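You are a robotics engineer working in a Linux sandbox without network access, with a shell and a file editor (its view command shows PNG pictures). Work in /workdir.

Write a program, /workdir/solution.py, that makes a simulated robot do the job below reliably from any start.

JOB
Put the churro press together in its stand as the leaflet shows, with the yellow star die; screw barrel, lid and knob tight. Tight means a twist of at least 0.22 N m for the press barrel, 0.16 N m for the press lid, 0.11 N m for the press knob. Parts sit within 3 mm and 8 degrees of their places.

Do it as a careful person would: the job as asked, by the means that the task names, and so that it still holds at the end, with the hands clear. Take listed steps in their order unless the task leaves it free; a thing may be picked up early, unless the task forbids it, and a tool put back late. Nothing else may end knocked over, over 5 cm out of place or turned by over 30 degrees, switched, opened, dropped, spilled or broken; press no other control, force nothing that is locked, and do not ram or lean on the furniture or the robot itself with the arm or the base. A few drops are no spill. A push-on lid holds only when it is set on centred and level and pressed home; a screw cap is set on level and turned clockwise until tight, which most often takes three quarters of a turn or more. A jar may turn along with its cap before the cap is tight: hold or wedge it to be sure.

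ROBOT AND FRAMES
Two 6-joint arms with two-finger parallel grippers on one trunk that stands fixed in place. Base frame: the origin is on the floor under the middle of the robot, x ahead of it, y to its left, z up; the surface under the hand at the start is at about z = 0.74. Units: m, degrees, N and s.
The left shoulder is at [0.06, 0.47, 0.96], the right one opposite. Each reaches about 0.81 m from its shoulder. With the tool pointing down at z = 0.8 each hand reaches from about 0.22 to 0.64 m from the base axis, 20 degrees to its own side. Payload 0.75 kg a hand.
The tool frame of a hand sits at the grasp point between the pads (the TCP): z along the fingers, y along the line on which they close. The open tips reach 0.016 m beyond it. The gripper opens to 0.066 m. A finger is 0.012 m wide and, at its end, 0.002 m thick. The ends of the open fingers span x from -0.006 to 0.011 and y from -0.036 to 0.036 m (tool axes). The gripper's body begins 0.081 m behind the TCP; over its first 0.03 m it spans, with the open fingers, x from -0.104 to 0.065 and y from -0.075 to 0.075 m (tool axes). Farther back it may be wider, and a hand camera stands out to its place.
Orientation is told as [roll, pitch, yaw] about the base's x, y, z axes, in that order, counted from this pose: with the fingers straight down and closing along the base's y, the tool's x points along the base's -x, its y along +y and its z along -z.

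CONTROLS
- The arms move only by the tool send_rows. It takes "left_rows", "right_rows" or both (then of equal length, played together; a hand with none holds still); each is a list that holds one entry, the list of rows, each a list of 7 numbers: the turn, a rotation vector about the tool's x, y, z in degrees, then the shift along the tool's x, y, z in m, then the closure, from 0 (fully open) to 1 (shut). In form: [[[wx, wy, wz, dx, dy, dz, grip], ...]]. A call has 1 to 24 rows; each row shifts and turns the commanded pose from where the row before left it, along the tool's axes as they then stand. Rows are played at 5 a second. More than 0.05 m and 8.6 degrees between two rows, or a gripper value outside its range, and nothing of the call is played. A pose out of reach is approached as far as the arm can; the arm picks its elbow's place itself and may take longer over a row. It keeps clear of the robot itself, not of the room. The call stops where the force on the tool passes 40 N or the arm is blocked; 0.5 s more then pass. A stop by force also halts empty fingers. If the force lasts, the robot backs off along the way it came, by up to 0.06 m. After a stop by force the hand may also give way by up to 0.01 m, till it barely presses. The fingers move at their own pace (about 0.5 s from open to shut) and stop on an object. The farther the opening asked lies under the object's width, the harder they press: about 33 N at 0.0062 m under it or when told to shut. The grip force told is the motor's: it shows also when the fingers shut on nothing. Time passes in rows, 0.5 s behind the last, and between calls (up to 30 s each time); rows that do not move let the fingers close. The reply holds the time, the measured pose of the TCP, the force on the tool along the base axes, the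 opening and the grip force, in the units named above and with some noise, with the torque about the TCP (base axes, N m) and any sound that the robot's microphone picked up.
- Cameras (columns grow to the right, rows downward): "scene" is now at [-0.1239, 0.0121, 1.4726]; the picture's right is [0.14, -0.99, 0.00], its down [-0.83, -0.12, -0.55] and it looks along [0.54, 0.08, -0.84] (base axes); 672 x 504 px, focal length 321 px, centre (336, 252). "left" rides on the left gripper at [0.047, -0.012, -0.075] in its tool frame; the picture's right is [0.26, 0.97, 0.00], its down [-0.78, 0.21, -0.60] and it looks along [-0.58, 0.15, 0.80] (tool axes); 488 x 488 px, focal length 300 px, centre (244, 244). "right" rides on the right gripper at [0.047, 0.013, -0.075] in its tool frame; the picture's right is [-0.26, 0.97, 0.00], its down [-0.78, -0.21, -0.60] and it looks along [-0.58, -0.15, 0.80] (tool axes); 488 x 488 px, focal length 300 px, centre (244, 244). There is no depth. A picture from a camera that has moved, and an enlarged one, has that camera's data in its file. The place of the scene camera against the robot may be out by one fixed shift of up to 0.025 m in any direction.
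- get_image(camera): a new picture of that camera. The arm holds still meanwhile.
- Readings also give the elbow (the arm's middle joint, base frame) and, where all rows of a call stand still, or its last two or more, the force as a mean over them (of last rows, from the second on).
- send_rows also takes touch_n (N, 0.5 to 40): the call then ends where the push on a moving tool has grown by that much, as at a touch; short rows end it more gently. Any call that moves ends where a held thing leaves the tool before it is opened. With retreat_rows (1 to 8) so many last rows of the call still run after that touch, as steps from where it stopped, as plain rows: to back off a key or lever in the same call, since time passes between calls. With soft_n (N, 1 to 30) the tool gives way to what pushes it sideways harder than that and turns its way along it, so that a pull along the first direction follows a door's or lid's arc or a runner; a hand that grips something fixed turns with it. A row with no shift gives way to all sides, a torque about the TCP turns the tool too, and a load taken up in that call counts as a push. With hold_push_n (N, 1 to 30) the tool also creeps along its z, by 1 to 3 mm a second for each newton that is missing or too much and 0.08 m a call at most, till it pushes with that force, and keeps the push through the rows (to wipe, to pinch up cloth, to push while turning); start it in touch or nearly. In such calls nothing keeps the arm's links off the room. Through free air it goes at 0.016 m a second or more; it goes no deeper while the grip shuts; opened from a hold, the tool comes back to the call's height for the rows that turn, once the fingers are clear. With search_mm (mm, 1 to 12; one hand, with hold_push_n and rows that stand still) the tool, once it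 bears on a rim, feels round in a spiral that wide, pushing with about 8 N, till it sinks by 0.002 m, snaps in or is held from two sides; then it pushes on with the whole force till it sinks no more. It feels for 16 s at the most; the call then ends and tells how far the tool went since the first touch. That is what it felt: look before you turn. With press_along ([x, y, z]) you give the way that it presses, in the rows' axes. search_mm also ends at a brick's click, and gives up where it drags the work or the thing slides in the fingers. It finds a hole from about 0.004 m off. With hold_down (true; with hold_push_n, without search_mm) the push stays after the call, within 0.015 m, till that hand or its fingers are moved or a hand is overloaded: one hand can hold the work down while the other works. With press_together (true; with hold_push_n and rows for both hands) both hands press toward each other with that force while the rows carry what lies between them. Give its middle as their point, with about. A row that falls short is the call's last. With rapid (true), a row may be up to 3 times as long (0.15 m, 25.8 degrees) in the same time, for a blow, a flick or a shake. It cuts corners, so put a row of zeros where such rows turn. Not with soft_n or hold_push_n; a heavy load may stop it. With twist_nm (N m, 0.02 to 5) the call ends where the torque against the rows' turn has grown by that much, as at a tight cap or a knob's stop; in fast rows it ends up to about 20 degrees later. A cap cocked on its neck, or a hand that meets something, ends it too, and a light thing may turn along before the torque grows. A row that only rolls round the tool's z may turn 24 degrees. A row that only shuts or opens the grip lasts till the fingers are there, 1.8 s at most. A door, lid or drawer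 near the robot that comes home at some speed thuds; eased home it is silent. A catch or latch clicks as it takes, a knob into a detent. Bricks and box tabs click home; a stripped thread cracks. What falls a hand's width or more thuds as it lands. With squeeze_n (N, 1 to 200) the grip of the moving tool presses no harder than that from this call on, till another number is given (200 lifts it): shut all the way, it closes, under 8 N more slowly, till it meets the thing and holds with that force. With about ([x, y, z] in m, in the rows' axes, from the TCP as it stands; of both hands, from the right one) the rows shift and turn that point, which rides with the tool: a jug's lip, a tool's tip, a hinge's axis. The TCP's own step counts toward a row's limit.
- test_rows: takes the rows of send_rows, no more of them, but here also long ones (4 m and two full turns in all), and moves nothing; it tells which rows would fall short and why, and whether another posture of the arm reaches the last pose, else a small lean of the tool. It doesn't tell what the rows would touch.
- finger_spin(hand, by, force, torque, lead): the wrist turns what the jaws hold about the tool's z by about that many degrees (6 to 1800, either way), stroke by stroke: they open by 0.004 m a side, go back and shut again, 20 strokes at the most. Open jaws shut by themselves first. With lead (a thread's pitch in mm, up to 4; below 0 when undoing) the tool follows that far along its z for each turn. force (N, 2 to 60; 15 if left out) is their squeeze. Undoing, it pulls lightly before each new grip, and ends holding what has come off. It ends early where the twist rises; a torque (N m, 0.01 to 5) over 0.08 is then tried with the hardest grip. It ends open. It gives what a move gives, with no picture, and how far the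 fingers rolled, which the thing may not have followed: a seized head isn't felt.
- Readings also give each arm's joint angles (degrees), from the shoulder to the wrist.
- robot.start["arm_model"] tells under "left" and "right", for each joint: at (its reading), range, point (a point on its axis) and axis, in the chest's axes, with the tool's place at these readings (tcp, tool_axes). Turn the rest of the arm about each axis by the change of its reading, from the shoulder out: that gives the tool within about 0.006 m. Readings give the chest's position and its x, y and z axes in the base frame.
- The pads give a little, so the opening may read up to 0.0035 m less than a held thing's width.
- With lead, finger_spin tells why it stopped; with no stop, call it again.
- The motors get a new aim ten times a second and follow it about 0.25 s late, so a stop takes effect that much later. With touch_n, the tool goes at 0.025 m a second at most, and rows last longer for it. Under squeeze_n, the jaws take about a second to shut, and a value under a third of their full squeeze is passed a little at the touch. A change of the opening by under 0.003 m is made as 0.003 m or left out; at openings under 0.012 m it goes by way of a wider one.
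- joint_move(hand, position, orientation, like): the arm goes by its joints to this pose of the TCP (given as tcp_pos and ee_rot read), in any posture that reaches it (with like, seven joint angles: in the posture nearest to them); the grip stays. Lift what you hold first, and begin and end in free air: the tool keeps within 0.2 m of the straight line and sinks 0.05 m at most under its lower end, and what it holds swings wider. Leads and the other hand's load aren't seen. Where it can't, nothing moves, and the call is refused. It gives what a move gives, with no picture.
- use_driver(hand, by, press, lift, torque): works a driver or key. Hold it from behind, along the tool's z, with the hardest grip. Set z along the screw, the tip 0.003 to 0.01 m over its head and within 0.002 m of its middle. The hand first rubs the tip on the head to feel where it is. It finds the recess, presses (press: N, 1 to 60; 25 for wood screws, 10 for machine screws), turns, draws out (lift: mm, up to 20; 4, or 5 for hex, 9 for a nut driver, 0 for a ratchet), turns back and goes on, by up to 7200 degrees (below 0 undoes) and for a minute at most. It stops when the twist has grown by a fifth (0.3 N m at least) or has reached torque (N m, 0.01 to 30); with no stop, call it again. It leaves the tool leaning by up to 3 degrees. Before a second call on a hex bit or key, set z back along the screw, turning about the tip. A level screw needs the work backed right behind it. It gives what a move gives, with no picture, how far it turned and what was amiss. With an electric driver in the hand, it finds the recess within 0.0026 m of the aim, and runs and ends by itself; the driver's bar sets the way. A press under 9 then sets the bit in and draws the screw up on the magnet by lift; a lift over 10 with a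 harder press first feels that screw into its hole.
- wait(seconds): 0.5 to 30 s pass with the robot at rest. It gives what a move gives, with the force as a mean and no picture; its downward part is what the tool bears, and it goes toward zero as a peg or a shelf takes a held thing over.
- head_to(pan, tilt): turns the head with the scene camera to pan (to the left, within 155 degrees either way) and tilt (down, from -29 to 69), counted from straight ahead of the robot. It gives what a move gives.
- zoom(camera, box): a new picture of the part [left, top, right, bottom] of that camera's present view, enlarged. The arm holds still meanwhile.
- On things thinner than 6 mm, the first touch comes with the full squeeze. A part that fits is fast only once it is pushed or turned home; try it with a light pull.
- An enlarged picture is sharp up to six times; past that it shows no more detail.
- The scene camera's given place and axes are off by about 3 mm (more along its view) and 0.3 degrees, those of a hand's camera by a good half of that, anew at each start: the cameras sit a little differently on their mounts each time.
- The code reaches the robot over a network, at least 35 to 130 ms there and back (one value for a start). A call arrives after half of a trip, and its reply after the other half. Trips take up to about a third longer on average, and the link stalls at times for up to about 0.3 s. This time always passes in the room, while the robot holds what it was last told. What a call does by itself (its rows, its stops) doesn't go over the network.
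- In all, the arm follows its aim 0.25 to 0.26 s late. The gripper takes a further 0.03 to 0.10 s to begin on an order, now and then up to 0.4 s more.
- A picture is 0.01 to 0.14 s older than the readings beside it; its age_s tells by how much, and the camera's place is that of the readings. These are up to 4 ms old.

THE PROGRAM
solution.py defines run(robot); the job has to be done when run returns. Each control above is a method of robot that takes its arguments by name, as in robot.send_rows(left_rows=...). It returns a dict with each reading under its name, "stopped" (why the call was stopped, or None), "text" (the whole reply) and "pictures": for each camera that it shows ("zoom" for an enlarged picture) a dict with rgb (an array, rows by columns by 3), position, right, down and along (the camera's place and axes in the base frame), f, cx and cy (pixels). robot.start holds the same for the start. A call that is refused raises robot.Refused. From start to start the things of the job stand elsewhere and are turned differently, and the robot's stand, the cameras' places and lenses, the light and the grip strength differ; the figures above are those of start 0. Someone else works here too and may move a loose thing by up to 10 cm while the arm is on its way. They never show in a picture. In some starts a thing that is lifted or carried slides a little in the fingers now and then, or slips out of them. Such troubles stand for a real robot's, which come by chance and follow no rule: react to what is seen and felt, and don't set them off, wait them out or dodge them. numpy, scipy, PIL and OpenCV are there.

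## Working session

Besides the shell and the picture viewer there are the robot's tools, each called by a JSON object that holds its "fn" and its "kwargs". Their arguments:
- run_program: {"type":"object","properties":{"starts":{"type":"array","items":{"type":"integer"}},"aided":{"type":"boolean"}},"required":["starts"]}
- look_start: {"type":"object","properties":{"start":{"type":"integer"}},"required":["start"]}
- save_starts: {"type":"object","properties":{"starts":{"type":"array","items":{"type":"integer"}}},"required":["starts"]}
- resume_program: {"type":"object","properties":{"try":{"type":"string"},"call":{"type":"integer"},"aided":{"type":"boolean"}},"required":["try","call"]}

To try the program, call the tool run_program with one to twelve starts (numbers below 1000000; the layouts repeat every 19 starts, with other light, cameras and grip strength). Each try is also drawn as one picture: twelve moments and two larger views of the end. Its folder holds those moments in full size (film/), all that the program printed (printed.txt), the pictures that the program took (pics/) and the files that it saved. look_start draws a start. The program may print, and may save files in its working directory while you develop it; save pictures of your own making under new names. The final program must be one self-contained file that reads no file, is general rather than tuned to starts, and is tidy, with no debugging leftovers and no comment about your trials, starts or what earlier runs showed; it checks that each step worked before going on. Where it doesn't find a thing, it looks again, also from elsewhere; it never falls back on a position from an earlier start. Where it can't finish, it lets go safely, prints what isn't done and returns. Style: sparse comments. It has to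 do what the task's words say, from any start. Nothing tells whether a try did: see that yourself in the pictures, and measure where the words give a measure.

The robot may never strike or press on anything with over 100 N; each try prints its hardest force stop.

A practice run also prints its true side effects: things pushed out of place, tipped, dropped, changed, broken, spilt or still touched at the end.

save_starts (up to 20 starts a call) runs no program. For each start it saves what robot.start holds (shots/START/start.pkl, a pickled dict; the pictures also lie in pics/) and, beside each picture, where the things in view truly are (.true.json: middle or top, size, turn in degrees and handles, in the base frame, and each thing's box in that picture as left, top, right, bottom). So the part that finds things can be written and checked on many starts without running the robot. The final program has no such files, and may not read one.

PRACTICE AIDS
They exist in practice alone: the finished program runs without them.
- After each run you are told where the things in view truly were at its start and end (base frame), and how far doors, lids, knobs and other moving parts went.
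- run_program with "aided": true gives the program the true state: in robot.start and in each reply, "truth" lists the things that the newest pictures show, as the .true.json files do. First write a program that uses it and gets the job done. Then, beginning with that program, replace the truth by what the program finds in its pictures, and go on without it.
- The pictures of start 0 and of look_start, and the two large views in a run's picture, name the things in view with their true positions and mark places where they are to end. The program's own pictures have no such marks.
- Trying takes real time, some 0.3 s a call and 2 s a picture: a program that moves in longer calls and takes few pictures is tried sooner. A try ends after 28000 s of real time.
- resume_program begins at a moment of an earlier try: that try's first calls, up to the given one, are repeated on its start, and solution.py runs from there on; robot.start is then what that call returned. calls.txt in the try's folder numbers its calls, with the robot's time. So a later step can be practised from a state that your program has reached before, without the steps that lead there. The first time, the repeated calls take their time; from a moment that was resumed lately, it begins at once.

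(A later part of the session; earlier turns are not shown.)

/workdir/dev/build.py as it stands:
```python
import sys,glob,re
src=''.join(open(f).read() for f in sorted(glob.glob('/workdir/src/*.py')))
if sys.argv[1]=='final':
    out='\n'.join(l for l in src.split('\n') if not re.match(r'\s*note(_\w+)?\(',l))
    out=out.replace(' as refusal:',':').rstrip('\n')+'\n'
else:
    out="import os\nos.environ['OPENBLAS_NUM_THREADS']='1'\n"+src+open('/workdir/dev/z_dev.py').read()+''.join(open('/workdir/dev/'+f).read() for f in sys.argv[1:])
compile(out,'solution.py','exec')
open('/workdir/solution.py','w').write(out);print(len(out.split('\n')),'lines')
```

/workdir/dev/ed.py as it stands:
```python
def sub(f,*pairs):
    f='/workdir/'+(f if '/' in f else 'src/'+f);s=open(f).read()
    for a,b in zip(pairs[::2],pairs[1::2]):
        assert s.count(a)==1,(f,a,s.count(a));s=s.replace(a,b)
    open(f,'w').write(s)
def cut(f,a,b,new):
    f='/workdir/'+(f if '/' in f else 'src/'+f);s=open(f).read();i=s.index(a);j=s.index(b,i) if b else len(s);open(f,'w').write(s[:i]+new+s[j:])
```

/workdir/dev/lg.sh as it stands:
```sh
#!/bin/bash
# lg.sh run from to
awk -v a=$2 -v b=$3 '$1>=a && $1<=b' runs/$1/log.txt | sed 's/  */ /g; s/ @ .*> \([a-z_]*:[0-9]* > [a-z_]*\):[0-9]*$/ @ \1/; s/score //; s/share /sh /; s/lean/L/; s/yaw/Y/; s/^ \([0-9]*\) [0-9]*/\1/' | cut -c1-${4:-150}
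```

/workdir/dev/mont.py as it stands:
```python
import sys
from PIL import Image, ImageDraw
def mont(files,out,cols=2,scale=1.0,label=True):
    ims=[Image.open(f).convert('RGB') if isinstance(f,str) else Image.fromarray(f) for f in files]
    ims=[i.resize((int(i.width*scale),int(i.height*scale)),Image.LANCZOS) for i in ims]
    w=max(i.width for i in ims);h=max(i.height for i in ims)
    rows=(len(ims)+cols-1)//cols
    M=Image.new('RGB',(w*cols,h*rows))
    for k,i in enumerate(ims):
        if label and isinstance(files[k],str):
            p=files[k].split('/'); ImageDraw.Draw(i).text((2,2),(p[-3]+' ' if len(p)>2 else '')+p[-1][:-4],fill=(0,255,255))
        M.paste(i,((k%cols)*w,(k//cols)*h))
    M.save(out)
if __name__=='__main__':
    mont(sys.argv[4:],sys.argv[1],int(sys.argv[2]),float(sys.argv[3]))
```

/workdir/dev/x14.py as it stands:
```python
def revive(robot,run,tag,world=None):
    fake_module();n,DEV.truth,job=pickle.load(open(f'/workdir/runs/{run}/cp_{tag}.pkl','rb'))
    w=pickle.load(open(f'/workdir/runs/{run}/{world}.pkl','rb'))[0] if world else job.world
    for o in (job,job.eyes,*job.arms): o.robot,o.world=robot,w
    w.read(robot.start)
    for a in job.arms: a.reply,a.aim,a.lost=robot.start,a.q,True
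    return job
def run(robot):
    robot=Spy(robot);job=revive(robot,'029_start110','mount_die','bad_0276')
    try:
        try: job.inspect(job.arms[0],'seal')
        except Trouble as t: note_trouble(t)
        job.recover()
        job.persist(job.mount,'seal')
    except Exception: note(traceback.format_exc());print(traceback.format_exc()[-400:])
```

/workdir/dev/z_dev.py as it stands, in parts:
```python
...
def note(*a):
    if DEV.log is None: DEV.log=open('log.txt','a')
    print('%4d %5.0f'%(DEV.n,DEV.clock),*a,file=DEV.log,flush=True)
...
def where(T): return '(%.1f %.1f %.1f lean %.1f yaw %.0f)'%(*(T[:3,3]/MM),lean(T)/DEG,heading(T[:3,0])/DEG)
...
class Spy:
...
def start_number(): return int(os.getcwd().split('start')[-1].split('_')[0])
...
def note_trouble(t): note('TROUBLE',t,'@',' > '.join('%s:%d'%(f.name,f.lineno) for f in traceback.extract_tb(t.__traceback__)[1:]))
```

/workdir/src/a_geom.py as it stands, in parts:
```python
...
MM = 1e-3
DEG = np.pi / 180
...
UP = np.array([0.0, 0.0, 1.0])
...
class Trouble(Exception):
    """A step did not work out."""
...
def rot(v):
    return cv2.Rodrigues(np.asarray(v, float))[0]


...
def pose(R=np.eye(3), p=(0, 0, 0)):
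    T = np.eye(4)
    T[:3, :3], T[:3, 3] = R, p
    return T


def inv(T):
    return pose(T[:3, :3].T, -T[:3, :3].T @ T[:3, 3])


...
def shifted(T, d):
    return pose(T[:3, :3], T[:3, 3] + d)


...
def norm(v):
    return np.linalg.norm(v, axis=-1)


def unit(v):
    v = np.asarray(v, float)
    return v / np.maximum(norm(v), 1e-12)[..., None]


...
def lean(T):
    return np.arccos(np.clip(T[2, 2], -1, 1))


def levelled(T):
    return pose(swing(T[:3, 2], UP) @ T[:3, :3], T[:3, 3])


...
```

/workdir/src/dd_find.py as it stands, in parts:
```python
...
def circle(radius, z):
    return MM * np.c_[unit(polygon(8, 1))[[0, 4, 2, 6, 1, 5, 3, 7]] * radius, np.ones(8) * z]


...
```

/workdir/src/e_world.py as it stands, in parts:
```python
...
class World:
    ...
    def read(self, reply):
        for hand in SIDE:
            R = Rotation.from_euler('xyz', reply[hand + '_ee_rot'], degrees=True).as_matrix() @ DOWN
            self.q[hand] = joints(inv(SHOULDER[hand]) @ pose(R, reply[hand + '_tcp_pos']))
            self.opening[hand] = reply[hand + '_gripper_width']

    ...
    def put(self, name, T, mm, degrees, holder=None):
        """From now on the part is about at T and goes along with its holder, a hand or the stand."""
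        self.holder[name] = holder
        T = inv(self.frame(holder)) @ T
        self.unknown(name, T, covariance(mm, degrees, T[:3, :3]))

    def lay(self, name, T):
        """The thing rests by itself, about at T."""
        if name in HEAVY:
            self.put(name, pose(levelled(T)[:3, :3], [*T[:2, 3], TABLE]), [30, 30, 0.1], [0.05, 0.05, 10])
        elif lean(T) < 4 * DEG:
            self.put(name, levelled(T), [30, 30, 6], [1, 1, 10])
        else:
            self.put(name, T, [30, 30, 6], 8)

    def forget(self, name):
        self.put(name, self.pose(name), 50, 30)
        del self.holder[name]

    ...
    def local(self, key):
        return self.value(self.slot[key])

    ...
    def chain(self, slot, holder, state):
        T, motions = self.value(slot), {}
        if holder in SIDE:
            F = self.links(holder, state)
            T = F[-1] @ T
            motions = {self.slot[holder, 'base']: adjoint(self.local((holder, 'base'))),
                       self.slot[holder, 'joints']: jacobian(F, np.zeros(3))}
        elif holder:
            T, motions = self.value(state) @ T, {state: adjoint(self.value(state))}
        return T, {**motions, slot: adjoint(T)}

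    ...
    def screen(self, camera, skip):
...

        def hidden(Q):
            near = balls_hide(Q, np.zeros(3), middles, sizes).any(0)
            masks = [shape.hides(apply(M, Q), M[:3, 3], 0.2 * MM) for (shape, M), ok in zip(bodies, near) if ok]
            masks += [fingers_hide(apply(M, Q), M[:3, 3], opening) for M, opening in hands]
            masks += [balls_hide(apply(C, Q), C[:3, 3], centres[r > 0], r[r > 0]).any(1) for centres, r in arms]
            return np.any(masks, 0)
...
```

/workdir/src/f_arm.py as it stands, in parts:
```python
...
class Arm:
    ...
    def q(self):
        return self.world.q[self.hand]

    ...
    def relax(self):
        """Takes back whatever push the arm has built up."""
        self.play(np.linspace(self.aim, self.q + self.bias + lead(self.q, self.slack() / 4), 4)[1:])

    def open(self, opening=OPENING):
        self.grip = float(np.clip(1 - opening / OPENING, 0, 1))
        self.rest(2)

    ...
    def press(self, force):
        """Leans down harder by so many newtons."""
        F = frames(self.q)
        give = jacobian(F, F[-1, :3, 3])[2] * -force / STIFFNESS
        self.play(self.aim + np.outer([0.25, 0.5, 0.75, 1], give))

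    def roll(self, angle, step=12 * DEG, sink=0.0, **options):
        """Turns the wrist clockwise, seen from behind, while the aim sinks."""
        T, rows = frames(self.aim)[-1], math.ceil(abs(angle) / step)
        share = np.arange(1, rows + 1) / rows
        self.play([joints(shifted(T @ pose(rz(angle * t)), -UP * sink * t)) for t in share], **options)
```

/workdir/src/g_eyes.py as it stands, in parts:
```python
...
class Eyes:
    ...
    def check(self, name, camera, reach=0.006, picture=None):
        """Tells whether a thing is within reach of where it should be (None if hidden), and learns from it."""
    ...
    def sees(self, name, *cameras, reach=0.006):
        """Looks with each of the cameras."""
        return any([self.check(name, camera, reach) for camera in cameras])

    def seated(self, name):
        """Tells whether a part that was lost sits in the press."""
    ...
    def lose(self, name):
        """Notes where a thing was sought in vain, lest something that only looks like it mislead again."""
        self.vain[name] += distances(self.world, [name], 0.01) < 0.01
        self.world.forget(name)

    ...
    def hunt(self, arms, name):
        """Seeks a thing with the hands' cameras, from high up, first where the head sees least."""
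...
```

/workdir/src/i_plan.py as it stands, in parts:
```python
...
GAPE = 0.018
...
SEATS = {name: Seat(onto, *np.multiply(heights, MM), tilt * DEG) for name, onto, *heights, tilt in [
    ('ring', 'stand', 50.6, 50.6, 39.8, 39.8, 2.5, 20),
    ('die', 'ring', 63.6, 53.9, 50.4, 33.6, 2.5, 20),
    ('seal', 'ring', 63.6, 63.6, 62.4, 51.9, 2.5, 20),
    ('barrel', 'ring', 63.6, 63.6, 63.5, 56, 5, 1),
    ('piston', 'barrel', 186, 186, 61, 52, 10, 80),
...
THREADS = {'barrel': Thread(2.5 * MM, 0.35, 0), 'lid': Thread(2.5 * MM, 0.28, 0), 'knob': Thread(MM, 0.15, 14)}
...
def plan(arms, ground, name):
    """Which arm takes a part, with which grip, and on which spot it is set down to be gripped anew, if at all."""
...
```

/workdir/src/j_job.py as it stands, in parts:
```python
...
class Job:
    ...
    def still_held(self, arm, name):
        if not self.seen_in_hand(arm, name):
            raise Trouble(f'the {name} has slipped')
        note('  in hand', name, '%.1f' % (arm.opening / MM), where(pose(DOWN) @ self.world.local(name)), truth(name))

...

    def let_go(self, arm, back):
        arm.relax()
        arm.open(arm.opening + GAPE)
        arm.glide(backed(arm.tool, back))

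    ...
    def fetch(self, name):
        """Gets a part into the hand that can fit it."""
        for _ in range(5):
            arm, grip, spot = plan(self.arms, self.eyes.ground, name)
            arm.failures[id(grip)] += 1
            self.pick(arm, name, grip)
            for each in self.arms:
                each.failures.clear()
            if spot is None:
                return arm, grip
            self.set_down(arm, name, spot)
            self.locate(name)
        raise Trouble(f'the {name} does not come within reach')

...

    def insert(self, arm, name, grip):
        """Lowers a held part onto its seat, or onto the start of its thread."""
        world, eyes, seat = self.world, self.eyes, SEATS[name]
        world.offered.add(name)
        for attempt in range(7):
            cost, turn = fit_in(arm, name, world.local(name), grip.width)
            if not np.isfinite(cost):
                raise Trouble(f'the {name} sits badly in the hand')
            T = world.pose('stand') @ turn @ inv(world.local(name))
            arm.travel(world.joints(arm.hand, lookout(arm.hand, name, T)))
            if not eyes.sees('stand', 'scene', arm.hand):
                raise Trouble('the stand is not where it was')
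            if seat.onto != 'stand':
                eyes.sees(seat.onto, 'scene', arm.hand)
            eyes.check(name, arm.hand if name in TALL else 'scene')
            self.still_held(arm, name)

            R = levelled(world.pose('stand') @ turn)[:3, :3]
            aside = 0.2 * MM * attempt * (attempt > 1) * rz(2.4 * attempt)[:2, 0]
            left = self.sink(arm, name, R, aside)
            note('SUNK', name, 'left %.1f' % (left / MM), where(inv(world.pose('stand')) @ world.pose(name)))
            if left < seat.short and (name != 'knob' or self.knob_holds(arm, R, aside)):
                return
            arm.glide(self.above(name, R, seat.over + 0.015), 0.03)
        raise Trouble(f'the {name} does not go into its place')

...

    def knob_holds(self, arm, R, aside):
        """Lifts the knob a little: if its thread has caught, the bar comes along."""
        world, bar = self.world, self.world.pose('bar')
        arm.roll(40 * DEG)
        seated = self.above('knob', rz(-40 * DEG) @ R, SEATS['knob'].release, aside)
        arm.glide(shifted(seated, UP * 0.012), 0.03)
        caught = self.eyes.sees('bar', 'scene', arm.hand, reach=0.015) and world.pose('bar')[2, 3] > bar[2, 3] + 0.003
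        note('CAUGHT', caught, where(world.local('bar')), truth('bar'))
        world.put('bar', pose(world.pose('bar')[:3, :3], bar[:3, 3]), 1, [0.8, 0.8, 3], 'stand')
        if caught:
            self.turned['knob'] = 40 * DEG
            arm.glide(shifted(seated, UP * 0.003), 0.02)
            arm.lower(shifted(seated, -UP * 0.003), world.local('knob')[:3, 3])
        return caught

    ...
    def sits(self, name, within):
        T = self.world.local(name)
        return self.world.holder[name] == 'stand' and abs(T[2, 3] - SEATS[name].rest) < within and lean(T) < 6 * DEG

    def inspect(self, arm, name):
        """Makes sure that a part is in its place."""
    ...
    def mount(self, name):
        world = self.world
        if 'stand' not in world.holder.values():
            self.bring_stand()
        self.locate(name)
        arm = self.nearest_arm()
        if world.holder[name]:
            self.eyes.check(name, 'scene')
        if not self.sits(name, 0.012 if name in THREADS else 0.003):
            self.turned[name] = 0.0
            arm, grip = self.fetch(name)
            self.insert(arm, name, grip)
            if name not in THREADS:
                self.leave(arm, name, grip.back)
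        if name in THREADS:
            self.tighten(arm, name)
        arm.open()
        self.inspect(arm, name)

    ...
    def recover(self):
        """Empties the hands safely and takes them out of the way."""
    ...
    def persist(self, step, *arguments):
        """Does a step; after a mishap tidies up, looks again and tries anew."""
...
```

```bash
cd /workdir; for s in 103 128; do n=$(grep "SUNK bar " runs/031_start$s/log.txt | head -1 | awk '{print $1}'); echo == $s $n; dev/lg.sh 031_start$s $((n-30)) $((n+5)) 110 | sed 's/lower/l/; s/pushed/p/'; done
```

```text
== 103 820
791 line up [ 1.34 1.22 2.16 0.61 -0.27 -0.30]
792 line up [ 0.17 0.22 -7.45 0.50 -0.22 0.01]
793 l [ 0.49 -0.04 -8.21 0.41 -0.20 -0.14] p 0.0 [2.4, 2.7, 5.9]
794 l [ 0.85 0.11 -4.19 0.31 -0.19 -0.20] p 0.0 [1.3, 3.1, 6.7]
795 l [ 0.48 -0.59 -0.81 0.30 -0.19 -0.14] p 0.0 [2.1, 2.5, 6.3]
796 l [ 0.60 -0.36 -11.10 0.41 -0.22 -0.25] p 0.0 [2.6, 4.4, 6.7]
797 l [ 0.89 -0.50 -9.82 0.32 -0.11 -0.23] p 0.0 [2.2, 3.1, 6.1]
798 l [ 0.83 -0.82 -8.20 0.33 -0.12 -0.35] p 0.0 [1.3, 3.1, 6.1]
799 l [ 1.76 0.25 -4.90 0.51 -0.27 -0.52] p 0.0 [1.1, 3.7, 6.9]
800 l [ 1.61 -0.19 -4.80 0.43 -0.15 -0.48] p 1.4 [-0.3, 2.4, 6.7]
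801 l [ 1.14 -0.45 -4.55 0.34 -0.14 -0.59] p 2.6 [1.3, 3.8, 7.0]
802 l [ 0.89 -1.13 -4.40 0.13 -0.17 -0.56] p 3.9 [1.5, 5.3, 8.4]
803 l [ 0.12 -1.55 -3.76 -0.14 -0.02 -0.55] p 4.5 [2.2, 6.8, 9.2]
804 l [ 0.11 -1.46 -3.53 -0.16 -0.11 -0.61] p 5.7 [1.0, 3.9, 7.9]
805 l [ 0.24 -1.11 -0.71 -0.26 -0.09 -0.65] p 3.6 [3.2, 7.4, 8.9]
806 l [ 0.22 -0.96 -0.53 -0.16 -0.12 -0.65] p 4.0 [1.1, 4.5, 8.5]
807 l [ 0.24 -1.01 -0.61 -0.26 -0.09 -0.66] p 4.6 [0.8, 3.1, 8.7]
808 l [ 0.17 -0.66 0.78 -0.16 -0.12 -0.66] p 3.4 [2.4, 7.0, 9.4]
809 l [ 0.17 -0.56 -6.98 -0.35 -0.09 -0.73] p 0.9 [0.9, 5.6, 9.5]
810 l [ 0.49 -0.26 -3.05 -0.53 0.03 -0.86] p 1.8 [1.3, 4.3, 10.1]
811 l [ 0.42 -0.61 -0.33 -0.62 0.05 -0.90] p 1.3 [1.5, 3.8, 8.7]
812 l [-0.13 0.13 -10.14 -0.52 0.01 -0.91] p 0.0 [1.1, 4.0, 10.3]
813 l [-0.26 0.04 -8.66 -0.53 0.01 -0.83] p 0.0 [1.4, 2.7, 10.2]
814 l [-0.21 0.53 -7.26 -0.53 0.01 -0.85] p 0.0 [0.7, 3.1, 9.5]
815 l [ 0.14 0.63 -5.87 -0.54 0.00 -0.87] p 0.0 [1.3, 2.8, 9.5]
816 l [-0.24 0.17 -4.48 -0.44 -0.02 -0.87] p 0.0 [0.8, 1.9, 9.5]
817 l [-0.45 -0.04 -2.18 -0.44 -0.03 -0.89] p 0.0 [1.3, 2.1, 9.3]
818 l [-0.10 0.26 -0.88 -0.44 -0.04 -0.91] p 0.0 [1.2, 2.7, 9.8]
819 l [-0.10 0.16 -0.88 -0.44 -0.04 -0.91] p 0.9 [0.7, 2.2, 8.8]
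820 l [-0.02 0.70 1.78 -0.35 -0.06 -0.83] p 0.0 [2.5, 3.6, 9.1]
820 SUNK bar left -4.8 (-7.2 2.3 217.5 L 0.4 Y 1)
822 SOUND right joints allow a turn about the tool's z of: [190.0, -150.0] | heard: thud, thud
825 variants 0.18 -> 0.32 sh 0.65
825 see bar right 0.18 sh 0.95 chi 87.0 [-6.91 -1.01 -9.20 -1.02 -0.06 -0.31] (270.8 79.3 953.1 L 1.0 Y 77)
== 128 791
761 variants 0.01 -> 0.23 sh 0.12
761 see piston right 0.01 sh 0.07 chi 0.0 [-0.02 0.05 0.16 -0.05 -0.03 -0.01] (276.4 -54.7 793.4 L 5.1 Y 91)
762 see bar scene 0.95 sh 0.76 chi 0.5 [-0.21 0.07 -0.06 -0.11 0.07 0.07] (306.2 -40.6 997.8 L 0.5 Y 91)
763 see bar right 0.73 sh 0.63 chi 0.7 [-0.02 -0.16 0.09 -0.12 0.02 -0.18] (306.3 -40.8 997.8 L 0.5 Y 91)
763 in hand bar 20.9 (44.1 -0.4 -19.1 L 0.4 Y -1) TRUE@763 [0.309, -0.041, 1.005] y-90 t1
765 line up [ 3.23 -1.00 8.92 0.16 -0.01 -0.30]
766 line up [ 1.70 0.66 -3.77 0.68 -0.30 -0.30]
767 line up [ 0.71 1.57 -1.05 0.59 -0.31 -0.32]
768 line up [ 0.89 -1.32 -4.46 -0.44 0.30 0.16]
769 line up [-1.41 -0.24 -4.64 -0.53 0.29 0.15]
770 line up [-0.52 0.27 -4.24 -0.53 0.29 0.15]
771 l [-0.23 0.06 -5.33 -0.64 0.39 0.13] p 0.2 [3.5, 3.0, 6.5]
772 l [ 0.30 0.41 -0.63 -0.64 0.39 0.10] p 0.0 [2.7, 1.9, 4.5]
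773 l [ 0.89 -0.43 -12.40 -0.74 0.39 -0.01] p 1.2 [2.2, 1.4, 6.7]
774 l [ 0.61 -0.81 -10.50 -0.74 0.38 -0.02] p 0.2 [1.0, 0.9, 5.8]
775 l [ 0.71 -0.47 -8.83 -0.64 0.38 -0.03] p 0.0 [1.3, 2.2, 6.6]
776 l [ 0.62 -0.39 -8.00 -0.74 0.38 -0.04] p 0.4 [0.8, 2.0, 6.6]
777 l [ 0.94 -0.14 -6.13 -0.64 0.39 0.06] p 0.0 [0.6, 2.3, 7.2]
778 l [ 0.45 0.17 -4.54 -0.64 0.38 0.05] p 0.0 [-1.1, -0.5, 6.3]
779 l [-0.38 -0.62 -3.78 -0.94 0.58 0.03] p 0.5 [2.1, 2.9, 7.4]
780 l [-0.68 -0.62 -3.08 -0.94 0.58 0.03] p 1.1 [1.7, 5.5, 8.5]
781 l [-0.57 -0.20 -1.78 -0.94 0.58 0.02] p 0.9 [0.8, 3.0, 8.8]
782 l [-0.35 -0.18 0.51 -0.94 0.58 0.00] p 0.0 [1.7, 4.2, 9.5]
783 l [-0.03 0.67 -6.09 -0.94 0.57 -0.03] p 0.0 [2.2, 4.2, 8.9]
784 l [-0.02 0.43 -3.06 -1.15 0.67 -0.05] p 2.1 [2.3, 3.2, 8.9]
785 l [-0.69 0.66 0.94 -1.14 0.66 -0.08] p 0.0 [2.1, 2.4, 8.6]
786 l [-0.67 0.27 -9.66 -1.15 0.66 -0.09] p 0.0 [1.5, 2.1, 9.2]
787 l [-1.06 -0.03 -8.56 -1.15 0.66 -0.09] p 0.1 [1.5, 2.0, 9.9]
788 l [-0.66 0.32 -6.29 -1.05 0.66 -0.10] p 0.0 [1.7, 0.7, 7.8]
789 l [-0.02 1.39 -3.41 -0.95 0.55 -0.12] p 0.0 [2.8, 2.3, 9.9]
790 l [-0.10 0.79 -2.51 -0.95 0.55 -0.12] p 0.3 [0.9, -1.2, 8.9]
791 l [ 0.96 0.91 0.43 -0.65 0.35 -0.13] p 0.0 [2.3, 2.2, 5.9]
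791 SUNK bar left -3.4 (-13.5 12.2 218.8 L 0.7 Y 0)
796 variants 0.32 -> 0.33 sh 0.95
796 see bar right 0.32 sh 0.94 chi 71.0 [ 4.58 5.84 6.90 0.15 -2.08 -1.44] (273.6 -57.7 969.3 L 2.1 Y 89)
```

```bash
cd /workdir; for d in runs/028_start* runs/029_start* runs/031_start*; do echo -n "${d##*t} "; grep -E "PLAN bar |in hand bar |SUNK bar " $d/log.txt | sed 's/  */ /g; s/.*PLAN bar \([a-z]*\) tilt \([0-9]*\).*/\1 t\2/; s/.*in hand bar [0-9.]* (\([^ ]*\) [^ ]* [^ ]* lean \([^ ]*\).*/\1,L\2/; s/.*SUNK bar left \([-0-9.]*\).*/SUNK \1/' | tr '\n' ';' | cut -c1-130; echo; done | grep SUNK
```

```text
58 right t15;-41.1,L14.5;-41.1,L14.5;SUNK -0.3;
59 right t0;45.3,L1.1;45.4,L0.8;SUNK -3.0;
60 right t0;45.1,L0.3;43.9,L4.8;SUNK -3.7;
66 right t30;-33.9,L29.9;-33.9,L29.9;SUNK 25.8;-33.8,L29.9;SUNK -0.2;
71 right t0;44.2,L0.2;44.1,L0.2;SUNK -3.0;
73 right t15;-40.9,L14.0;right t15;-41.7,L14.4;-41.6,L14.6;SUNK 26.0;-41.6,L14.7;SUNK -0.2;
76 right t30;34.1,L29.4;33.5,L29.7;SUNK -2.8;
86 left t45;left t45;left t45;23.2,L0.6;23.2,L1.7;SUNK -2.9;
100 left t0;45.1,L0.0;45.3,L0.1;SUNK -3.4;
102 right t15;-40.9,L13.8;-40.7,L14.1;SUNK -0.3;
104 right t30;-34.4,L30.0;-30.2,L37.6;SUNK 28.9;-30.2,L37.5;SUNK -1.3;
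108 left t15;39.9,L16.0;40.2,L15.6;SUNK -2.9;
112 left t15;41.2,L14.7;41.3,L14.6;SUNK -2.6;
96 right t15;42.4,L14.6;42.2,L14.6;SUNK -0.5;
97 right t0;-45.8,L0.8;-45.9,L1.0;SUNK -3.4;
99 right t30;34.1,L29.8;34.0,L29.8;SUNK -1.7;
101 right t30;-34.8,L29.4;-34.9,L29.5;SUNK -0.3;
103 right t30;34.3,L29.4;34.1,L29.6;SUNK -4.8;left t40;left t40;left t40;left t40;left t40;left t40;left t40;
106 right t30;-33.5,L30.1;-33.6,L30.0;SUNK -3.2;
113 left t15;40.5,L15.1;40.7,L15.0;SUNK -2.7;
114 right t30;35.1,L29.3;34.8,L29.5;SUNK -1.5;
116 right t0;-44.2,L0.8;-44.1,L0.8;SUNK -3.0;
117 right t0;45.2,L1.1;45.2,L1.1;SUNK -3.0;
124 left t45;left t45;left t45;20.6,L14.2;20.8,L4.2;SUNK -2.7;
128 right t0;44.1,L0.3;44.1,L0.4;SUNK -3.4;left t40;left t40;left t40;left t40;left t40;left t40;left t40;
130 right t15;-41.3,L14.1;-41.3,L14.3;SUNK 23.3;-41.2,L14.4;SUNK -0.3;
```

```bash
cd /workdir; dev/lg.sh 031_start103 700 790 150 | grep "piston\|variants\|SITS\|STEP\|see lid\|see bar \|see stand" | grep -v holder | tail -14; echo;  dev/lg.sh 031_start128 690 765 150 | grep "piston\|variants\|SITS\|STEP\|see lid\|see bar \|see stand" | grep -v holder | tail -14; ls runs/031_start103/fit | awk -F_ '$1>=780 && $1<=790'; python3 dev/mont.py v/a.png 4 0.7 runs/031_start103/fit/078[0-9]_*piston.jpg runs/031_start128/fit/07[56][0-9]_*piston.jpg
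```

```text
757 see lid left 0.80 sh 0.86 chi 0.7 [-0.47 -0.06 -0.15 -0.03 -0.09 0.00] (279.6 84.1 917.8 L 0.1 Y 124)
758 see lid scene 0.84 sh 0.68 chi 1.1 [ 0.09 -0.20 0.23 0.04 0.12 0.00] (279.8 83.9 918.0 L 0.0 Y 124)
758 SITS lid (-0.2 0.3 177.9 L 0.0 Y 48) TRUE@758 [0.28, 0.085, 0.929] y-2 t0
758 STEP mount bar cpu 52
765 see stand scene 0.95 sh 0.53 chi 0.1 [ 0.09 -0.02 -0.09 -0.05 0.02 -0.04] (280.1 84.2 739.9 L 0.1 Y 77)
765 see bar scene 0.96 sh 1.00 chi 0.0 [-0.04 0.04 0.05 -0.01 -0.03 0.02] (387.5 -160.4 745.5 L 0.1 Y 90)
768 see bar right 0.98 sh 1.00 chi 1.7 [-0.02 0.29 -0.31 0.02 -0.26 -0.03] (387.5 -160.2 745.2 L 0.3 Y 90)
782 see bar right 0.91 sh 0.61 chi 2.7 [-0.17 1.24 0.18 0.61 0.09 0.18] (387.6 -160.4 783.2 L 0.4 Y 90)
784 see stand scene 0.96 sh 0.53 chi 0.1 [ 0.02 0.01 -0.13 0.03 0.08 -0.01] (280.1 84.2 739.9 L 0.1 Y 77)
785 see stand right 0.97 sh 0.07 chi 0.6 [-0.06 0.18 -0.83 -0.15 0.04 0.11] (280.0 84.4 739.2 L 0.2 Y 77)
786 see piston scene 0.86 sh 0.31 chi 43.3 [ 1.92 2.34 1.97 -0.88 0.14 -0.44] (281.3 85.7 794.3 L 1.5 Y 138)
787 see piston right 0.82 sh 0.27 chi 18.5 [ 1.09 -0.81 0.57 -0.66 1.03 0.27] (280.5 82.7 793.0 L 1.0 Y 139)
788 see bar scene 0.95 sh 0.66 chi 1.5 [ 0.34 -0.27 -0.37 -0.34 0.04 -0.14] (315.2 86.9 1003.5 L 1.2 Y 77)
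789 see bar right 0.83 sh 0.61 chi 0.7 [ 0.05 0.10 -0.14 -0.16 0.03 -0.12] (314.9 87.1 1003.7 L 1.1 Y 77)

733 SITS lid (0.1 0.2 177.9 L 0.4 Y 92) TRUE@733 [0.279, -0.055, 0.929] y16 t0
733 STEP mount bar cpu 45
740 see stand scene 0.97 sh 0.55 chi 0.2 [ 0.19 0.03 -0.19 -0.02 -0.05 -0.01] (276.5 -55.3 739.9 L 0.1 Y 91)
740 see bar scene 0.91 sh 1.00 chi 0.1 [-0.07 0.01 0.11 0.05 0.03 0.06] (334.2 -213.2 747.1 L 0.4 Y 91)
743 see bar right 0.91 sh 1.00 chi 3.8 [ 0.49 -0.57 -0.99 -0.33 -0.22 -0.18] (334.8 -213.8 746.0 L 0.1 Y 91)
756 see bar right 0.78 sh 0.62 chi 0.9 [ 0.27 -0.21 -0.32 0.21 0.43 -0.37] (334.1 -214.9 782.3 L 0.7 Y 91)
758 see stand scene 0.97 sh 0.55 chi 0.2 [ 0.14 0.03 -0.33 0.00 0.06 0.02] (276.5 -55.3 739.7 L 0.1 Y 91)
759 see stand right 0.94 sh 0.36 chi 1.3 [ 0.24 0.33 -0.28 0.08 -0.05 -0.10] (276.6 -55.0 739.8 L 0.1 Y 90)
760 variants 0.26 -> 0.26 sh 0.41
760 see piston scene 0.26 sh 0.42 chi 811.8 [ 5.39 9.42 4.66 0.66 -0.15 0.47] (281.8 -45.3 797.9 L 5.8 Y 91)
761 variants 0.01 -> 0.23 sh 0.12
761 see piston right 0.01 sh 0.07 chi 0.0 [-0.02 0.05 0.16 -0.05 -0.03 -0.01] (276.4 -54.7 793.4 L 5.1 Y 91)
762 see bar scene 0.95 sh 0.76 chi 0.5 [-0.21 0.07 -0.06 -0.11 0.07 0.07] (306.2 -40.6 997.8 L 0.5 Y 91)
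763 see bar right 0.73 sh 0.63 chi 0.7 [-0.02 -0.16 0.09 -0.12 0.02 -0.18] (306.3 -40.8 997.8 L 0.5 Y 91)
0782_right_bar.jpg
0784_scene_stand.jpg
0785_right_stand.jpg
0786_scene_piston.jpg
0787_right_piston.jpg
0788_scene_bar.jpg
0789_right_bar.jpg
```

View /workdir/v/a.png

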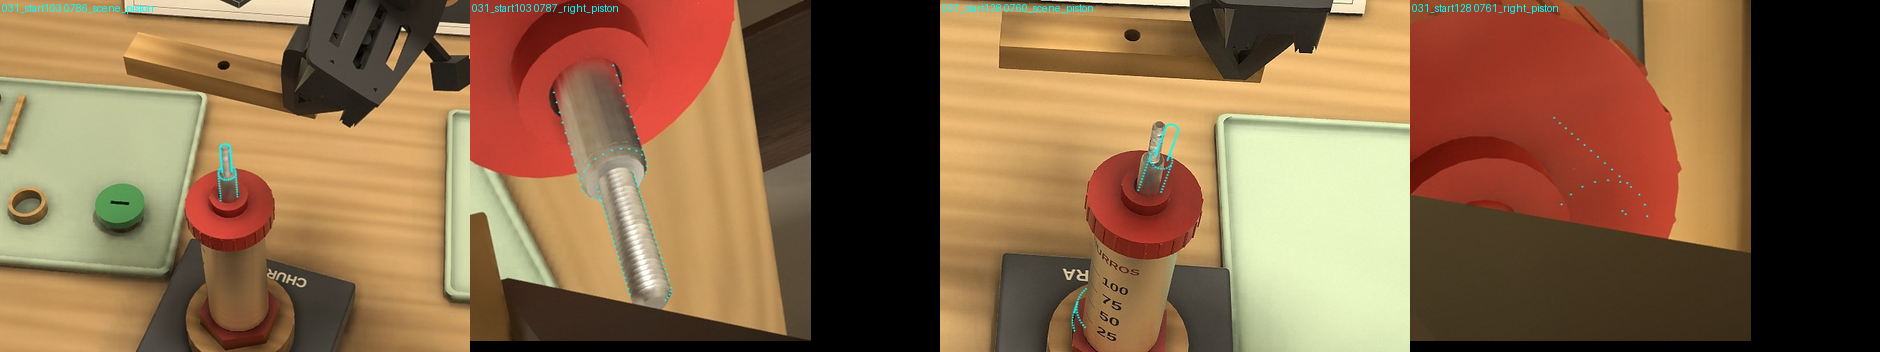

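```bash
cd /workdir; for s in 103 128; do echo == $s; dev/lg.sh 031_start$s 450 790 170 | grep "see piston\|SUNK\|SITS\|TROUBLE\|FIND piston\|in hand piston" | grep -v holder | tail -16; done; grep -h "SITS piston" runs/02[89]*/log.txt runs/031*/log.txt | sed 's/.*lean \([0-9.]*\).* t\([0-9]*\)/\1\/\2/' | tr '\n' ' '; echo; grep -h "SUNK \(lid\|bar\|knob\) " runs/02[89]*/log.txt runs/031*/log.txt | sed 's/.*SUNK \([a-z]*\) left \([^ ]*\) (\([^ ]*\) \([^ ]*\).*/\1 \2 \3 \4/' | awk '{r=sqrt($3*$3+$4*$4); a[$1]=a[$1] sprintf(" %.1f%s",r,($2>5?"!":""))} END{for(k in a) print k,a[k]}'
```

```text
== 103
475 see piston right 0.75 sh 0.50 chi 29.8 [ 3.30 5.50 -5.98 2.88 0.99 0.05] (409.6 -340.2 738.9 L 2.4 Y 0)
489 see piston scene 0.86 sh 0.89 chi 0.9 [ 0.00 0.11 0.49 -0.03 -0.80 -0.03] (410.5 -349.5 780.2 L 1.6 Y -0)
489 in hand piston 9.5 (-102.1 1.3 -111.8 L 45.1 Y 89) TRUE@489 [0.409, -0.349, 0.877] y90 t1
494 see piston right 0.93 sh 0.17 chi 5.4 [-0.65 -0.66 0.18 -0.32 -0.71 0.02] (276.3 81.9 941.2 L 1.1 Y 137)
495 see piston scene 0.88 sh 0.46 chi 1.9 [-0.30 -0.42 0.68 -0.34 -0.32 0.04] (276.5 82.0 941.7 L 1.1 Y 137)
495 in hand piston 9.5 (-102.1 1.1 -111.5 L 45.1 Y 89) TRUE@495 [0.277, 0.085, 1.038] y-133 t1
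541 SUNK piston left -2.6 (-0.1 0.0 58.4 L 2.4 Y 62)
546 see piston right 0.59 sh 0.36 chi 5.7 [-1.08 0.62 0.04 1.28 -0.37 -0.00] (279.1 84.9 792.0 L 1.3 Y 139)
547 see piston scene 0.82 sh 0.37 chi 27.4 [-2.01 -2.97 -1.66 0.16 0.01 0.02] (277.6 81.7 790.1 L 1.2 Y 139)
547 SITS piston (-0.4 0.5 51.7 L 1.5 Y 62) TRUE@547 [0.278, 0.081, 0.891] y-131 t3
613 see piston scene 0.87 sh 0.39 chi 7.2 [-0.05 -0.47 0.16 0.69 -0.65 -0.01] (279.4 83.5 791.9 L 2.3 Y 139)
614 see piston left 0.75 sh 0.42 chi 8.9 [-1.63 -1.36 -0.88 -0.01 -0.13 -0.05] (277.8 82.3 790.9 L 2.0 Y 139)
651 SUNK lid left -0.4 (-0.2 0.1 185.1 L 0.2 Y 45)
758 SITS lid (-0.2 0.3 177.9 L 0.0 Y 48) TRUE@758 [0.28, 0.085, 0.929] y-2 t0
786 see piston scene 0.86 sh 0.31 chi 43.3 [ 1.92 2.34 1.97 -0.88 0.14 -0.44] (281.3 85.7 794.3 L 1.5 Y 138)
787 see piston right 0.82 sh 0.27 chi 18.5 [ 1.09 -0.81 0.57 -0.66 1.03 0.27] (280.5 82.7 793.0 L 1.0 Y 139)
== 128
490 see piston scene 0.89 sh 0.65 chi 0.9 [-0.19 0.07 0.71 -0.05 -0.32 -0.01] (275.8 -58.2 939.8 L 0.6 Y 16)
490 in hand piston 9.6 (-36.0 -0.0 -148.8 L 14.6 Y -46) TRUE@490 [0.28, -0.057, 1.035] y59 t1
536 SUNK piston left -3.4 (-0.8 0.2 57.5 L 1.8 Y -74)
541 see piston right 0.34 sh 0.38 chi 30.0 [-4.47 -3.16 -7.52 0.07 -0.16 0.00] (271.9 -58.6 784.5 L 0.2 Y 17)
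542 see piston scene 0.33 sh 0.24 chi 236.7 [-6.46 -10.04 -5.91 0.41 0.07 0.00] (269.9 -65.5 786.1 L 0.4 Y 17)
544 see piston scene 0.39 sh 0.37 chi 251.9 [-6.43 -13.06 -5.96 -0.03 0.45 0.00] (269.9 -68.5 786.1 L 0.4 Y 17)
544 TROUBLE the piston is not in the press @ mount:1846 > inspect:1741
553 see piston scene 0.68 sh 0.36 chi 12.3 [-2.57 -0.67 -4.61 3.87 -1.27 0.02] (273.8 -56.1 787.4 L 4.1 Y 91)
554 see piston scene 0.88 sh 0.37 chi 14.3 [-0.14 1.93 5.92 0.55 -1.37 -0.40] (275.4 -54.5 795.1 L 5.4 Y 90)
556 see piston scene 0.89 sh 0.37 chi 2.2 [-0.35 0.35 4.25 0.05 -0.87 -0.06] (275.6 -54.5 795.2 L 5.4 Y 91)
556 SITS piston (0.8 0.3 51.7 L 5.1 Y 0) TRUE@556 [0.274, -0.062, 0.891] y60 t5
583 see piston right 0.84 sh 0.36 chi 4.4 [ 0.66 0.15 2.94 -0.48 -0.26 -0.04] (276.7 -54.5 794.7 L 4.8 Y 91)
623 SUNK lid left -0.6 (1.4 -1.1 184.9 L 0.4 Y 90)
733 SITS lid (0.1 0.2 177.9 L 0.4 Y 92) TRUE@733 [0.279, -0.055, 0.929] y16 t0
760 see piston scene 0.26 sh 0.42 chi 811.8 [ 5.39 9.42 4.66 0.66 -0.15 0.47] (281.8 -45.3 797.9 L 5.8 Y 91)
761 see piston right 0.01 sh 0.07 chi 0.0 [-0.02 0.05 0.16 -0.05 -0.03 -0.01] (276.4 -54.7 793.4 L 5.1 Y 91)
0.1/0 0.2/0 0.4/0 0.4/0 0.2/0 0.2/0 0.4/0 0.2/0 0.2/0 0.4/0 0.1/0 0.5/0 0.3/0 0.4/0 0.4/0 0.4/0 0.3/0 0.3/0 1.5/3 0.3/0 0.8/0 0.1/0 0.3/0 0.3/0 0.2/0 0.2/0 5.1/5 0.2/0 
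lid  1.5 0.4 1.5 0.9 1.1 1.0 1.1 1.4 0.9 1.1 0.5 0.2 1.8 1.0 1.6! 0.1 1.3 0.5 0.2 1.1 1.1 0.7 1.0 1.0 0.7 1.4 1.8 0.6
knob  0.7 1.3 0.9 1.4 0.9 1.2 0.4 0.3 2.7 1.9 3.4 1.0 0.8 2.3 1.9 2.5 1.3 1.5 0.5 0.6 0.9 0.5 1.4 1.6 1.6 2.1 0.2 0.8 1.4 1.4
bar  0.5 0.8 0.4 1.6! 1.4 0.3 1.3! 0.7 0.9 0.3 1.3 1.3 2.9! 0.4 0.3 1.5 0.4 0.6 1.1 1.4 7.6 1.3 1.3 1.0 1.2 0.2 0.8 18.2 1.4! 1.8
```

```bash
cd /workdir; n=$(grep "SUNK die " runs/031_start129/log.txt | head -1 | awk '{print $1}'); dev/lg.sh 031_start129 $((n-30)) $((n+45)) 160 | grep -v "lower\|line up\|tray\|holder\|green\|white\|see lid\|see bar\|see knob\|see piston\|travel" | head -40; ls runs/031_start129/*.pkl | tr '\n' ' '
```

```text
216 CLOSED die 39.3 17.5 [-1.18 0.72 0.52 -0.18 0.08 0.12]
218 see die left 0.95 sh 0.74 chi 0.2 [ 0.00 -0.09 0.09 -0.21 0.26 0.01] (385.1 228.6 784.7 L 0.8 Y -0)
218 in hand die 39.3 (-5.6 -0.1 -29.6 L 14.7 Y 76) TRUE@218 [0.383, 0.23, 0.794] y-90 t1
220 see stand scene 0.86 sh 0.44 chi 0.0 [-0.05 0.03 0.07 0.03 0.03 0.04] (280.8 -58.1 740.1 L 0.0 Y 101)
221 see stand left 0.91 sh 0.47 chi 3.1 [-0.35 0.36 -0.06 -0.06 0.01 0.01] (280.5 -57.7 739.9 L 0.1 Y 101)
222 see ring scene 0.84 sh 0.40 chi 1.0 [ 0.06 -0.00 0.38 0.25 -0.03 0.21] (280.7 -58.6 780.3 L 0.2 Y 41)
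223 see ring left 0.92 sh 0.54 chi 1.3 [-0.05 0.29 -0.07 0.04 -0.06 0.07] (280.6 -58.3 779.9 L 0.1 Y 41)
223 hidden die scene
224 see die left 0.93 sh 0.74 chi 0.3 [ 0.04 0.12 0.04 0.12 -0.15 -0.00] (281.0 -56.7 824.0 L 0.2 Y -4)
224 in hand die 39.3 (-5.6 0.0 -29.6 L 14.8 Y 76) TRUE@224 [0.281, -0.056, 0.833] y-94 t0
239 SUNK die left 0.9 (-1.0 0.8 51.3 L 0.8 Y -105)
244 variants 0.00 -> 0.00 sh 0.00
244 see die left 0.00 sh 0.00 chi 0.0 [ 0.19 -1.30 0.05 0.07 0.46 0.00] (281.1 -59.3 773.7 L 0.5 Y -4)
244 hidden die scene
246 variants 0.00 -> 0.00 sh 0.00
246 see die scene 0.00 sh 0.00 chi 0.0 [ 0.63 -1.48 0.18 -3.91 0.51 -0.01] (281.5 -59.5 773.8 L 3.9 Y -4)
246 TROUBLE the die is not in the press @ mount:1846 > inspect:1741
258 see seal scene 0.95 sh 1.00 chi 0.0 [ 0.03 0.02 0.00 -0.02 0.00 -0.00] (482.0 279.0 748.7 L 0.6 Y 0)
258 see stand scene 0.88 sh 0.60 chi 0.1 [-0.15 0.06 0.35 0.04 0.01 0.02] (280.7 -57.9 740.4 L 0.0 Y 101)
259 variants 0.62 -> 0.72 sh 0.39
259 see die scene 0.72 sh 0.39 chi 58.1 [-3.64 -2.71 7.21 -4.92 10.27 -0.26] (277.2 -60.7 780.8 L 11.4 Y 101)
259 FIND die scene None TRUE@259 [0.281, -0.059, 0.783] y-93 t0
265 FIND die right 0.88 (281.1 -58.7 773.3 L 0.3 Y -0) TRUE@265 [0.281, -0.059, 0.783] y-93 t0
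267 PLAN die right tilt 0 cost 2.5 (direct 2.5, first 2.0 last 0.4) 0
270 see die right 0.95 sh 0.36 chi 0.6 [ 0.22 -0.35 0.47 -0.15 -0.25 0.01] (281.4 -59.1 773.8 L 0.3 Y 0)
270 PICK die (281.2 -59.0 774.0 L 0.3 Y -0) TRUE@270 [0.281, -0.059, 0.783] y-93 t0
280 CLOSED die 50.8 15.9 [ 0.02 -2.14 -3.14 -0.20 -0.03 -0.04]
280 TROUBLE the fingers missed the die @ take_hold:1561 > seize
runs/031_start129/bad_0110.pkl runs/031_start129/bad_0244.pkl runs/031_start129/bad_0246.pkl runs/031_start129/bad_0340.pkl runs/031_start129/calls.pkl runs/031_start129/cp_mount_ring.pkl runs/031_start129/cp_prepare.pkl runs/031_start129/cp_recover.pkl 
```

```bash
cd /workdir; cp -r src dev/src_old8; cat > dev/e1.py <<'E'
exec(open('/workdir/dev/ed.py').read())
sub('j_job.py',
'''    def let_go(self, arm, back):
        arm.relax()
        arm.open(arm.opening + GAPE)
''','''    def let_go(self, arm, back, ribbed=False):
        arm.relax()
        arm.open(arm.opening + GAPE)
        if ribbed:
            # Frees a fingertip that has caught behind a rib and would lift the press.
            arm.roll(-math.copysign(12 * DEG, arm.q[5]), 4 * DEG)
''',
'''[0.8, 0.8, 3], 'stand')
        self.let_go(arm, back)
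''','''[0.8, 0.8, 3], 'stand')
        self.let_go(arm, back, name in THREADS)
''',
'''            if not eyes.sees('stand', 'scene', arm.hand):
                raise Trouble('the stand is not where it was')
            if seat.onto != 'stand':
                eyes.sees(seat.onto, 'scene', arm.hand)
''','''            if seat.onto == 'piston':
                self.loosen_piston()
            for guide in dict.fromkeys(('stand', seat.onto)):
                if not eyes.sees(guide, 'scene', arm.hand):
                    raise Trouble(f'the {guide} is not where it was')
''',
'''            if left < seat.short and (name != 'knob' or self.knob_holds(arm, R, aside)):
                return
''','''            if left < seat.short and self.caught(arm, name, R, aside):
                return
''',
'''    def insert(self, arm, name, grip):
''','''    def loosen_piston(self):
        """Allows for the piston's rocking: freely in the open barrel, and a little in the hole of the lid."""
        world = self.world
        if world.holder.get('lid') == 'stand':
            world.put('piston', shifted(world.pose('stand'), UP * SEATS['piston'].rest), 0.6, [0.3, 0.3, 3], 'stand')
        else:
            world.put('piston', world.pose('piston'), 0.6, [0.6, 0.6, 3], 'stand')

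    def insert(self, arm, name, grip):
''',
'''    def knob_holds(self, arm, R, aside):
''','''    def caught(self, arm, name, R, aside):
        """Tells whether a part that has gone down to its mark has also got onto the pin."""
        if name == 'bar':
            self.still_held(arm, name)
            T = inv(self.world.pose('stand')) @ self.world.pose(name)
            note('ON PIN', where(T))
            return norm(T[:2, 3]) < 0.005 and lean(T) < 9 * DEG and T[2, 3] < SEATS[name].rest + 0.006
        return name != 'knob' or self.knob_holds(arm, R, aside)

    def knob_holds(self, arm, R, aside):
''',
"and lean(T) < 6 * DEG","and lean(T) < 7 * DEG",
'''            arm, grip, spot = plan(self.arms, self.eyes.ground, name)
''','''            try:
                arm, grip, spot = plan(self.arms, self.eyes.ground, name)
            except Trouble:
                self.eyes.lose(name)
                raise
''',
'''        if not self.sits(name, 0.012 if name in THREADS else 0.003):
''','''        if not self.sits(name, 0.012 if name in THREADS else 0.003):
            if name in world.offered - {'ring'} and not self.eyes.check('ring', 'scene'):
                raise Trouble('the press has come out of its stand')
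''')
sub('g_eyes.py',
'''        if holder:
            cocked =''','''        if holder and name == 'piston':
            upright = pose(self.world.local(name)[:3, :3].T)
            return [upright @ pose(rot(axis * DEG)) for axis in (0 * UP, *circle(2.5, 0) / MM, *circle(5, 0) / MM)]
        if holder:
            cocked =''')
sub('e_world.py',
'''        elif lean(T) < 4 * DEG:
''','''        elif name in self.offered and norm((inv(self.pose('stand')) @ T)[:2, 3]) < 0.005:
            self.put(name, T, [10, 10, 6], 4, 'stand')
        elif lean(T) < 4 * DEG:
''',
'''        def hidden(Q):
''','''        def hidden(Q):
            Q = Q - 0.003 * unit(Q)
''')
E
python3 dev/e1.py; grep -n "def unit" -A3 src/a_geom.py; grep -n "^import\|^from" src/a_geom.py
```

```text
84:def unit(v):
85-    v = np.asarray(v, float)
86-    return v / np.maximum(norm(v), 1e-12)[..., None]
87-
2:import math
3:from collections import Counter, namedtuple
4:from copy import copy
5:from functools import cached_property
6:from itertools import product
8:import cv2
9:import numpy as np
10:from scipy import ndimage
11:from scipy.linalg import block_diag
12:from scipy.spatial import ConvexHull
13:from scipy.spatial.distance import cdist
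14:from scipy.spatial.transform import Rotation
```

```bash
cd /workdir; grep -n "def levelled" -A6 src/a_geom.py; cat > dev/e1.py <<'E'
exec(open('/workdir/dev/ed.py').read())
sub('g_eyes.py',"upright = pose(self.world.local(name)[:3, :3].T)","upright = inv(self.world.local(name)) @ levelled(self.world.local(name))")
cut('dev/x14.py','def run(robot):',None,'''def run(robot):
    robot=Spy(robot);s=start_number()
    try:
        if s==129:
            job=revive(robot,'031_start129','mount_ring','bad_0244')
            try: job.inspect(job.arms[0],'die')
            except Trouble as t: note_trouble(t)
            job.eyes.check('die','scene');job.recover();job.eyes.check('die','scene');job.world.forget('die');job.eyes.seated('die');job.world.forget('die')
            job.eyes.hunt(job.arms,'die');note('HOLDER',job.world.holder['die'],job.sits('die',.003))
        else:
            job=revive(robot,'031_start%d'%s,'mount_lid')
            for n in('bar','knob'): job.persist(job.mount,n)
            job.persist(job.square_bar);job.recover()
    except Exception: note(traceback.format_exc());print(traceback.format_exc()[-400:])
    note('END')
''')
E
python3 dev/e1.py; python3 dev/build.py x14.py; grep "CHECKPOINT mount_lid" runs/031_start{103,128}/log.txt
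```

```text
108:def levelled(T):
109-    return pose(swing(T[:3, 2], UP) @ T[:3, :3], T[:3, 3])
110-
111-
112-def blend(A, B, t):
113-    R = A[:3, :3] @ rot(t * rotvec(A[:3, :3].T @ B[:3, :3]))
114-    return pose(R, A[:3, 3] + t * (B[:3, 3] - A[:3, 3]))
2059 lines
runs/031_start103/log.txt: 758  1022 CHECKPOINT mount_lid 758
runs/031_start128/log.txt: 733   952 CHECKPOINT mount_lid 733
```

{"fn": "resume_program", "kwargs": {"try": "031_start129", "call": 243, "aided": true}}

```text
start 129: the program ran to its end; ended at 410 s after 18 calls; force stops 0; side effects: none; picture: runs/034_start129/film.png
truly, at the start (base frame, m): press stand middle [0.504, 0.001, 0.765], turned -81.0 degrees; nozzle ring middle [0.494, 0.212, 0.758], turned 95.0 degrees; star die middle [0.385, 0.23, 0.758], turned -90.0 degrees; sealing ring middle [0.475, 0.279, 0.756], turned -90.0 degrees; press piston middle [0.51, -0.424, 0.838], turned 179.0 degrees; handle bar middle [0.388, -0.21, 0.754], turned -90.0 degrees; press barrel middle [0.469, -0.174, 0.768], turned -148.0 degrees; press lid middle [0.371, -0.432, 0.751], turned -16.0 degrees; press knob middle [0.278, -0.313, 0.753], turned 152.0 degrees; flat die middle [0.384, 0.15, 0.758], turned -90.0 degrees; nozzle tray middle [0.43, 0.229, 0.749], turned -90.0 degrees; round die middle [0.385, 0.31, 0.758], turned -90.0 degrees; barrel tray middle [0.438, -0.25, 0.749], turned -90.0 degrees; churro press leaflet middle [0.733, -0.07, 0.873], turned -98.0 degrees
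truly, at the end (base frame, m): press stand middle [0.281, -0.057, 0.765], turned -79.0 degrees; nozzle ring middle [0.28, -0.058, 0.792], turned 41.0 degrees; star die middle [0.281, -0.059, 0.783], turned -93.0 degrees; sealing ring middle [0.475, 0.279, 0.756], turned -90.0 degrees; press piston middle [0.51, -0.424, 0.838], turned 179.0 degrees; handle bar middle [0.388, -0.21, 0.754], turned -90.0 degrees; press barrel middle [0.469, -0.174, 0.768], turned -148.0 degrees; press lid middle [0.371, -0.432, 0.751], turned -16.0 degrees; press knob middle [0.278, -0.313, 0.753], turned 152.0 degrees; barrel tray middle [0.438, -0.25, 0.749], turned -90.0 degrees; flat die middle [0.384, 0.15, 0.758], turned -90.0 degrees; round die middle [0.385, 0.31, 0.758], turned -90.0 degrees; nozzle tray middle [0.43, 0.229, 0.749], turned -90.0 degrees
```

```bash
cd /workdir; dev/lg.sh 034_start129 0 100 160; python3 dev/mont.py v/a.png 4 0.7 runs/034_start129/fit/*die.jpg
```

```text
1 see die left 0.95 sh 0.35 chi 3.1 [ 0.22 -0.91 0.60 -0.40 0.78 0.00] (281.1 -58.9 774.2 L 0.9 Y -4)
1 hidden die scene
1 SITS die (-0.5 -0.0 34.6 L 0.6 Y -105) TRUE@1 [0.281, -0.059, 0.783] y-93 t0
1 hidden die scene
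7 regained [ 0. 1.12 0.38 -0. -0.02 0.01]
8 travel left [ 5. -22. 108. -0. 94. 5.] miss [ 0.05 0.12 -0.25 -0.09 0.24 0.04]
9 regained [0. 0.41 0.35 0. 0. 0. ]
10 travel right [ -5. -22. 108. -0. 94. -5.] miss [ 0.26 0.21 -0.11 -0.02 0.1 0.16]
11 see die scene 0.96 sh 0.31 chi 2.8 [ 0.29 -0.54 -0.50 0.93 -0.24 -0.01] (281.3 -59.0 774.1 L 0.8 Y -4)
12 variants 0.46 -> 0.99 sh 0.31
12 see die scene 0.99 sh 0.31 chi 2.7 [-0.72 -0.55 2.25 2.34 1.14 -0.03] (280.2 -58.6 775.8 L 2.6 Y 101)
14 travel right [ 70. 8. 91. -14. 73. -125.] miss [-0.01 0.26 -0.02 -0. 0.1 0.16]
18 FIND die right 0.95 (281.3 -58.4 773.4 L 1.0 Y 0) TRUE@18 [0.281, -0.059, 0.783] y-93 t0
18 HOLDER stand True
18 END
```

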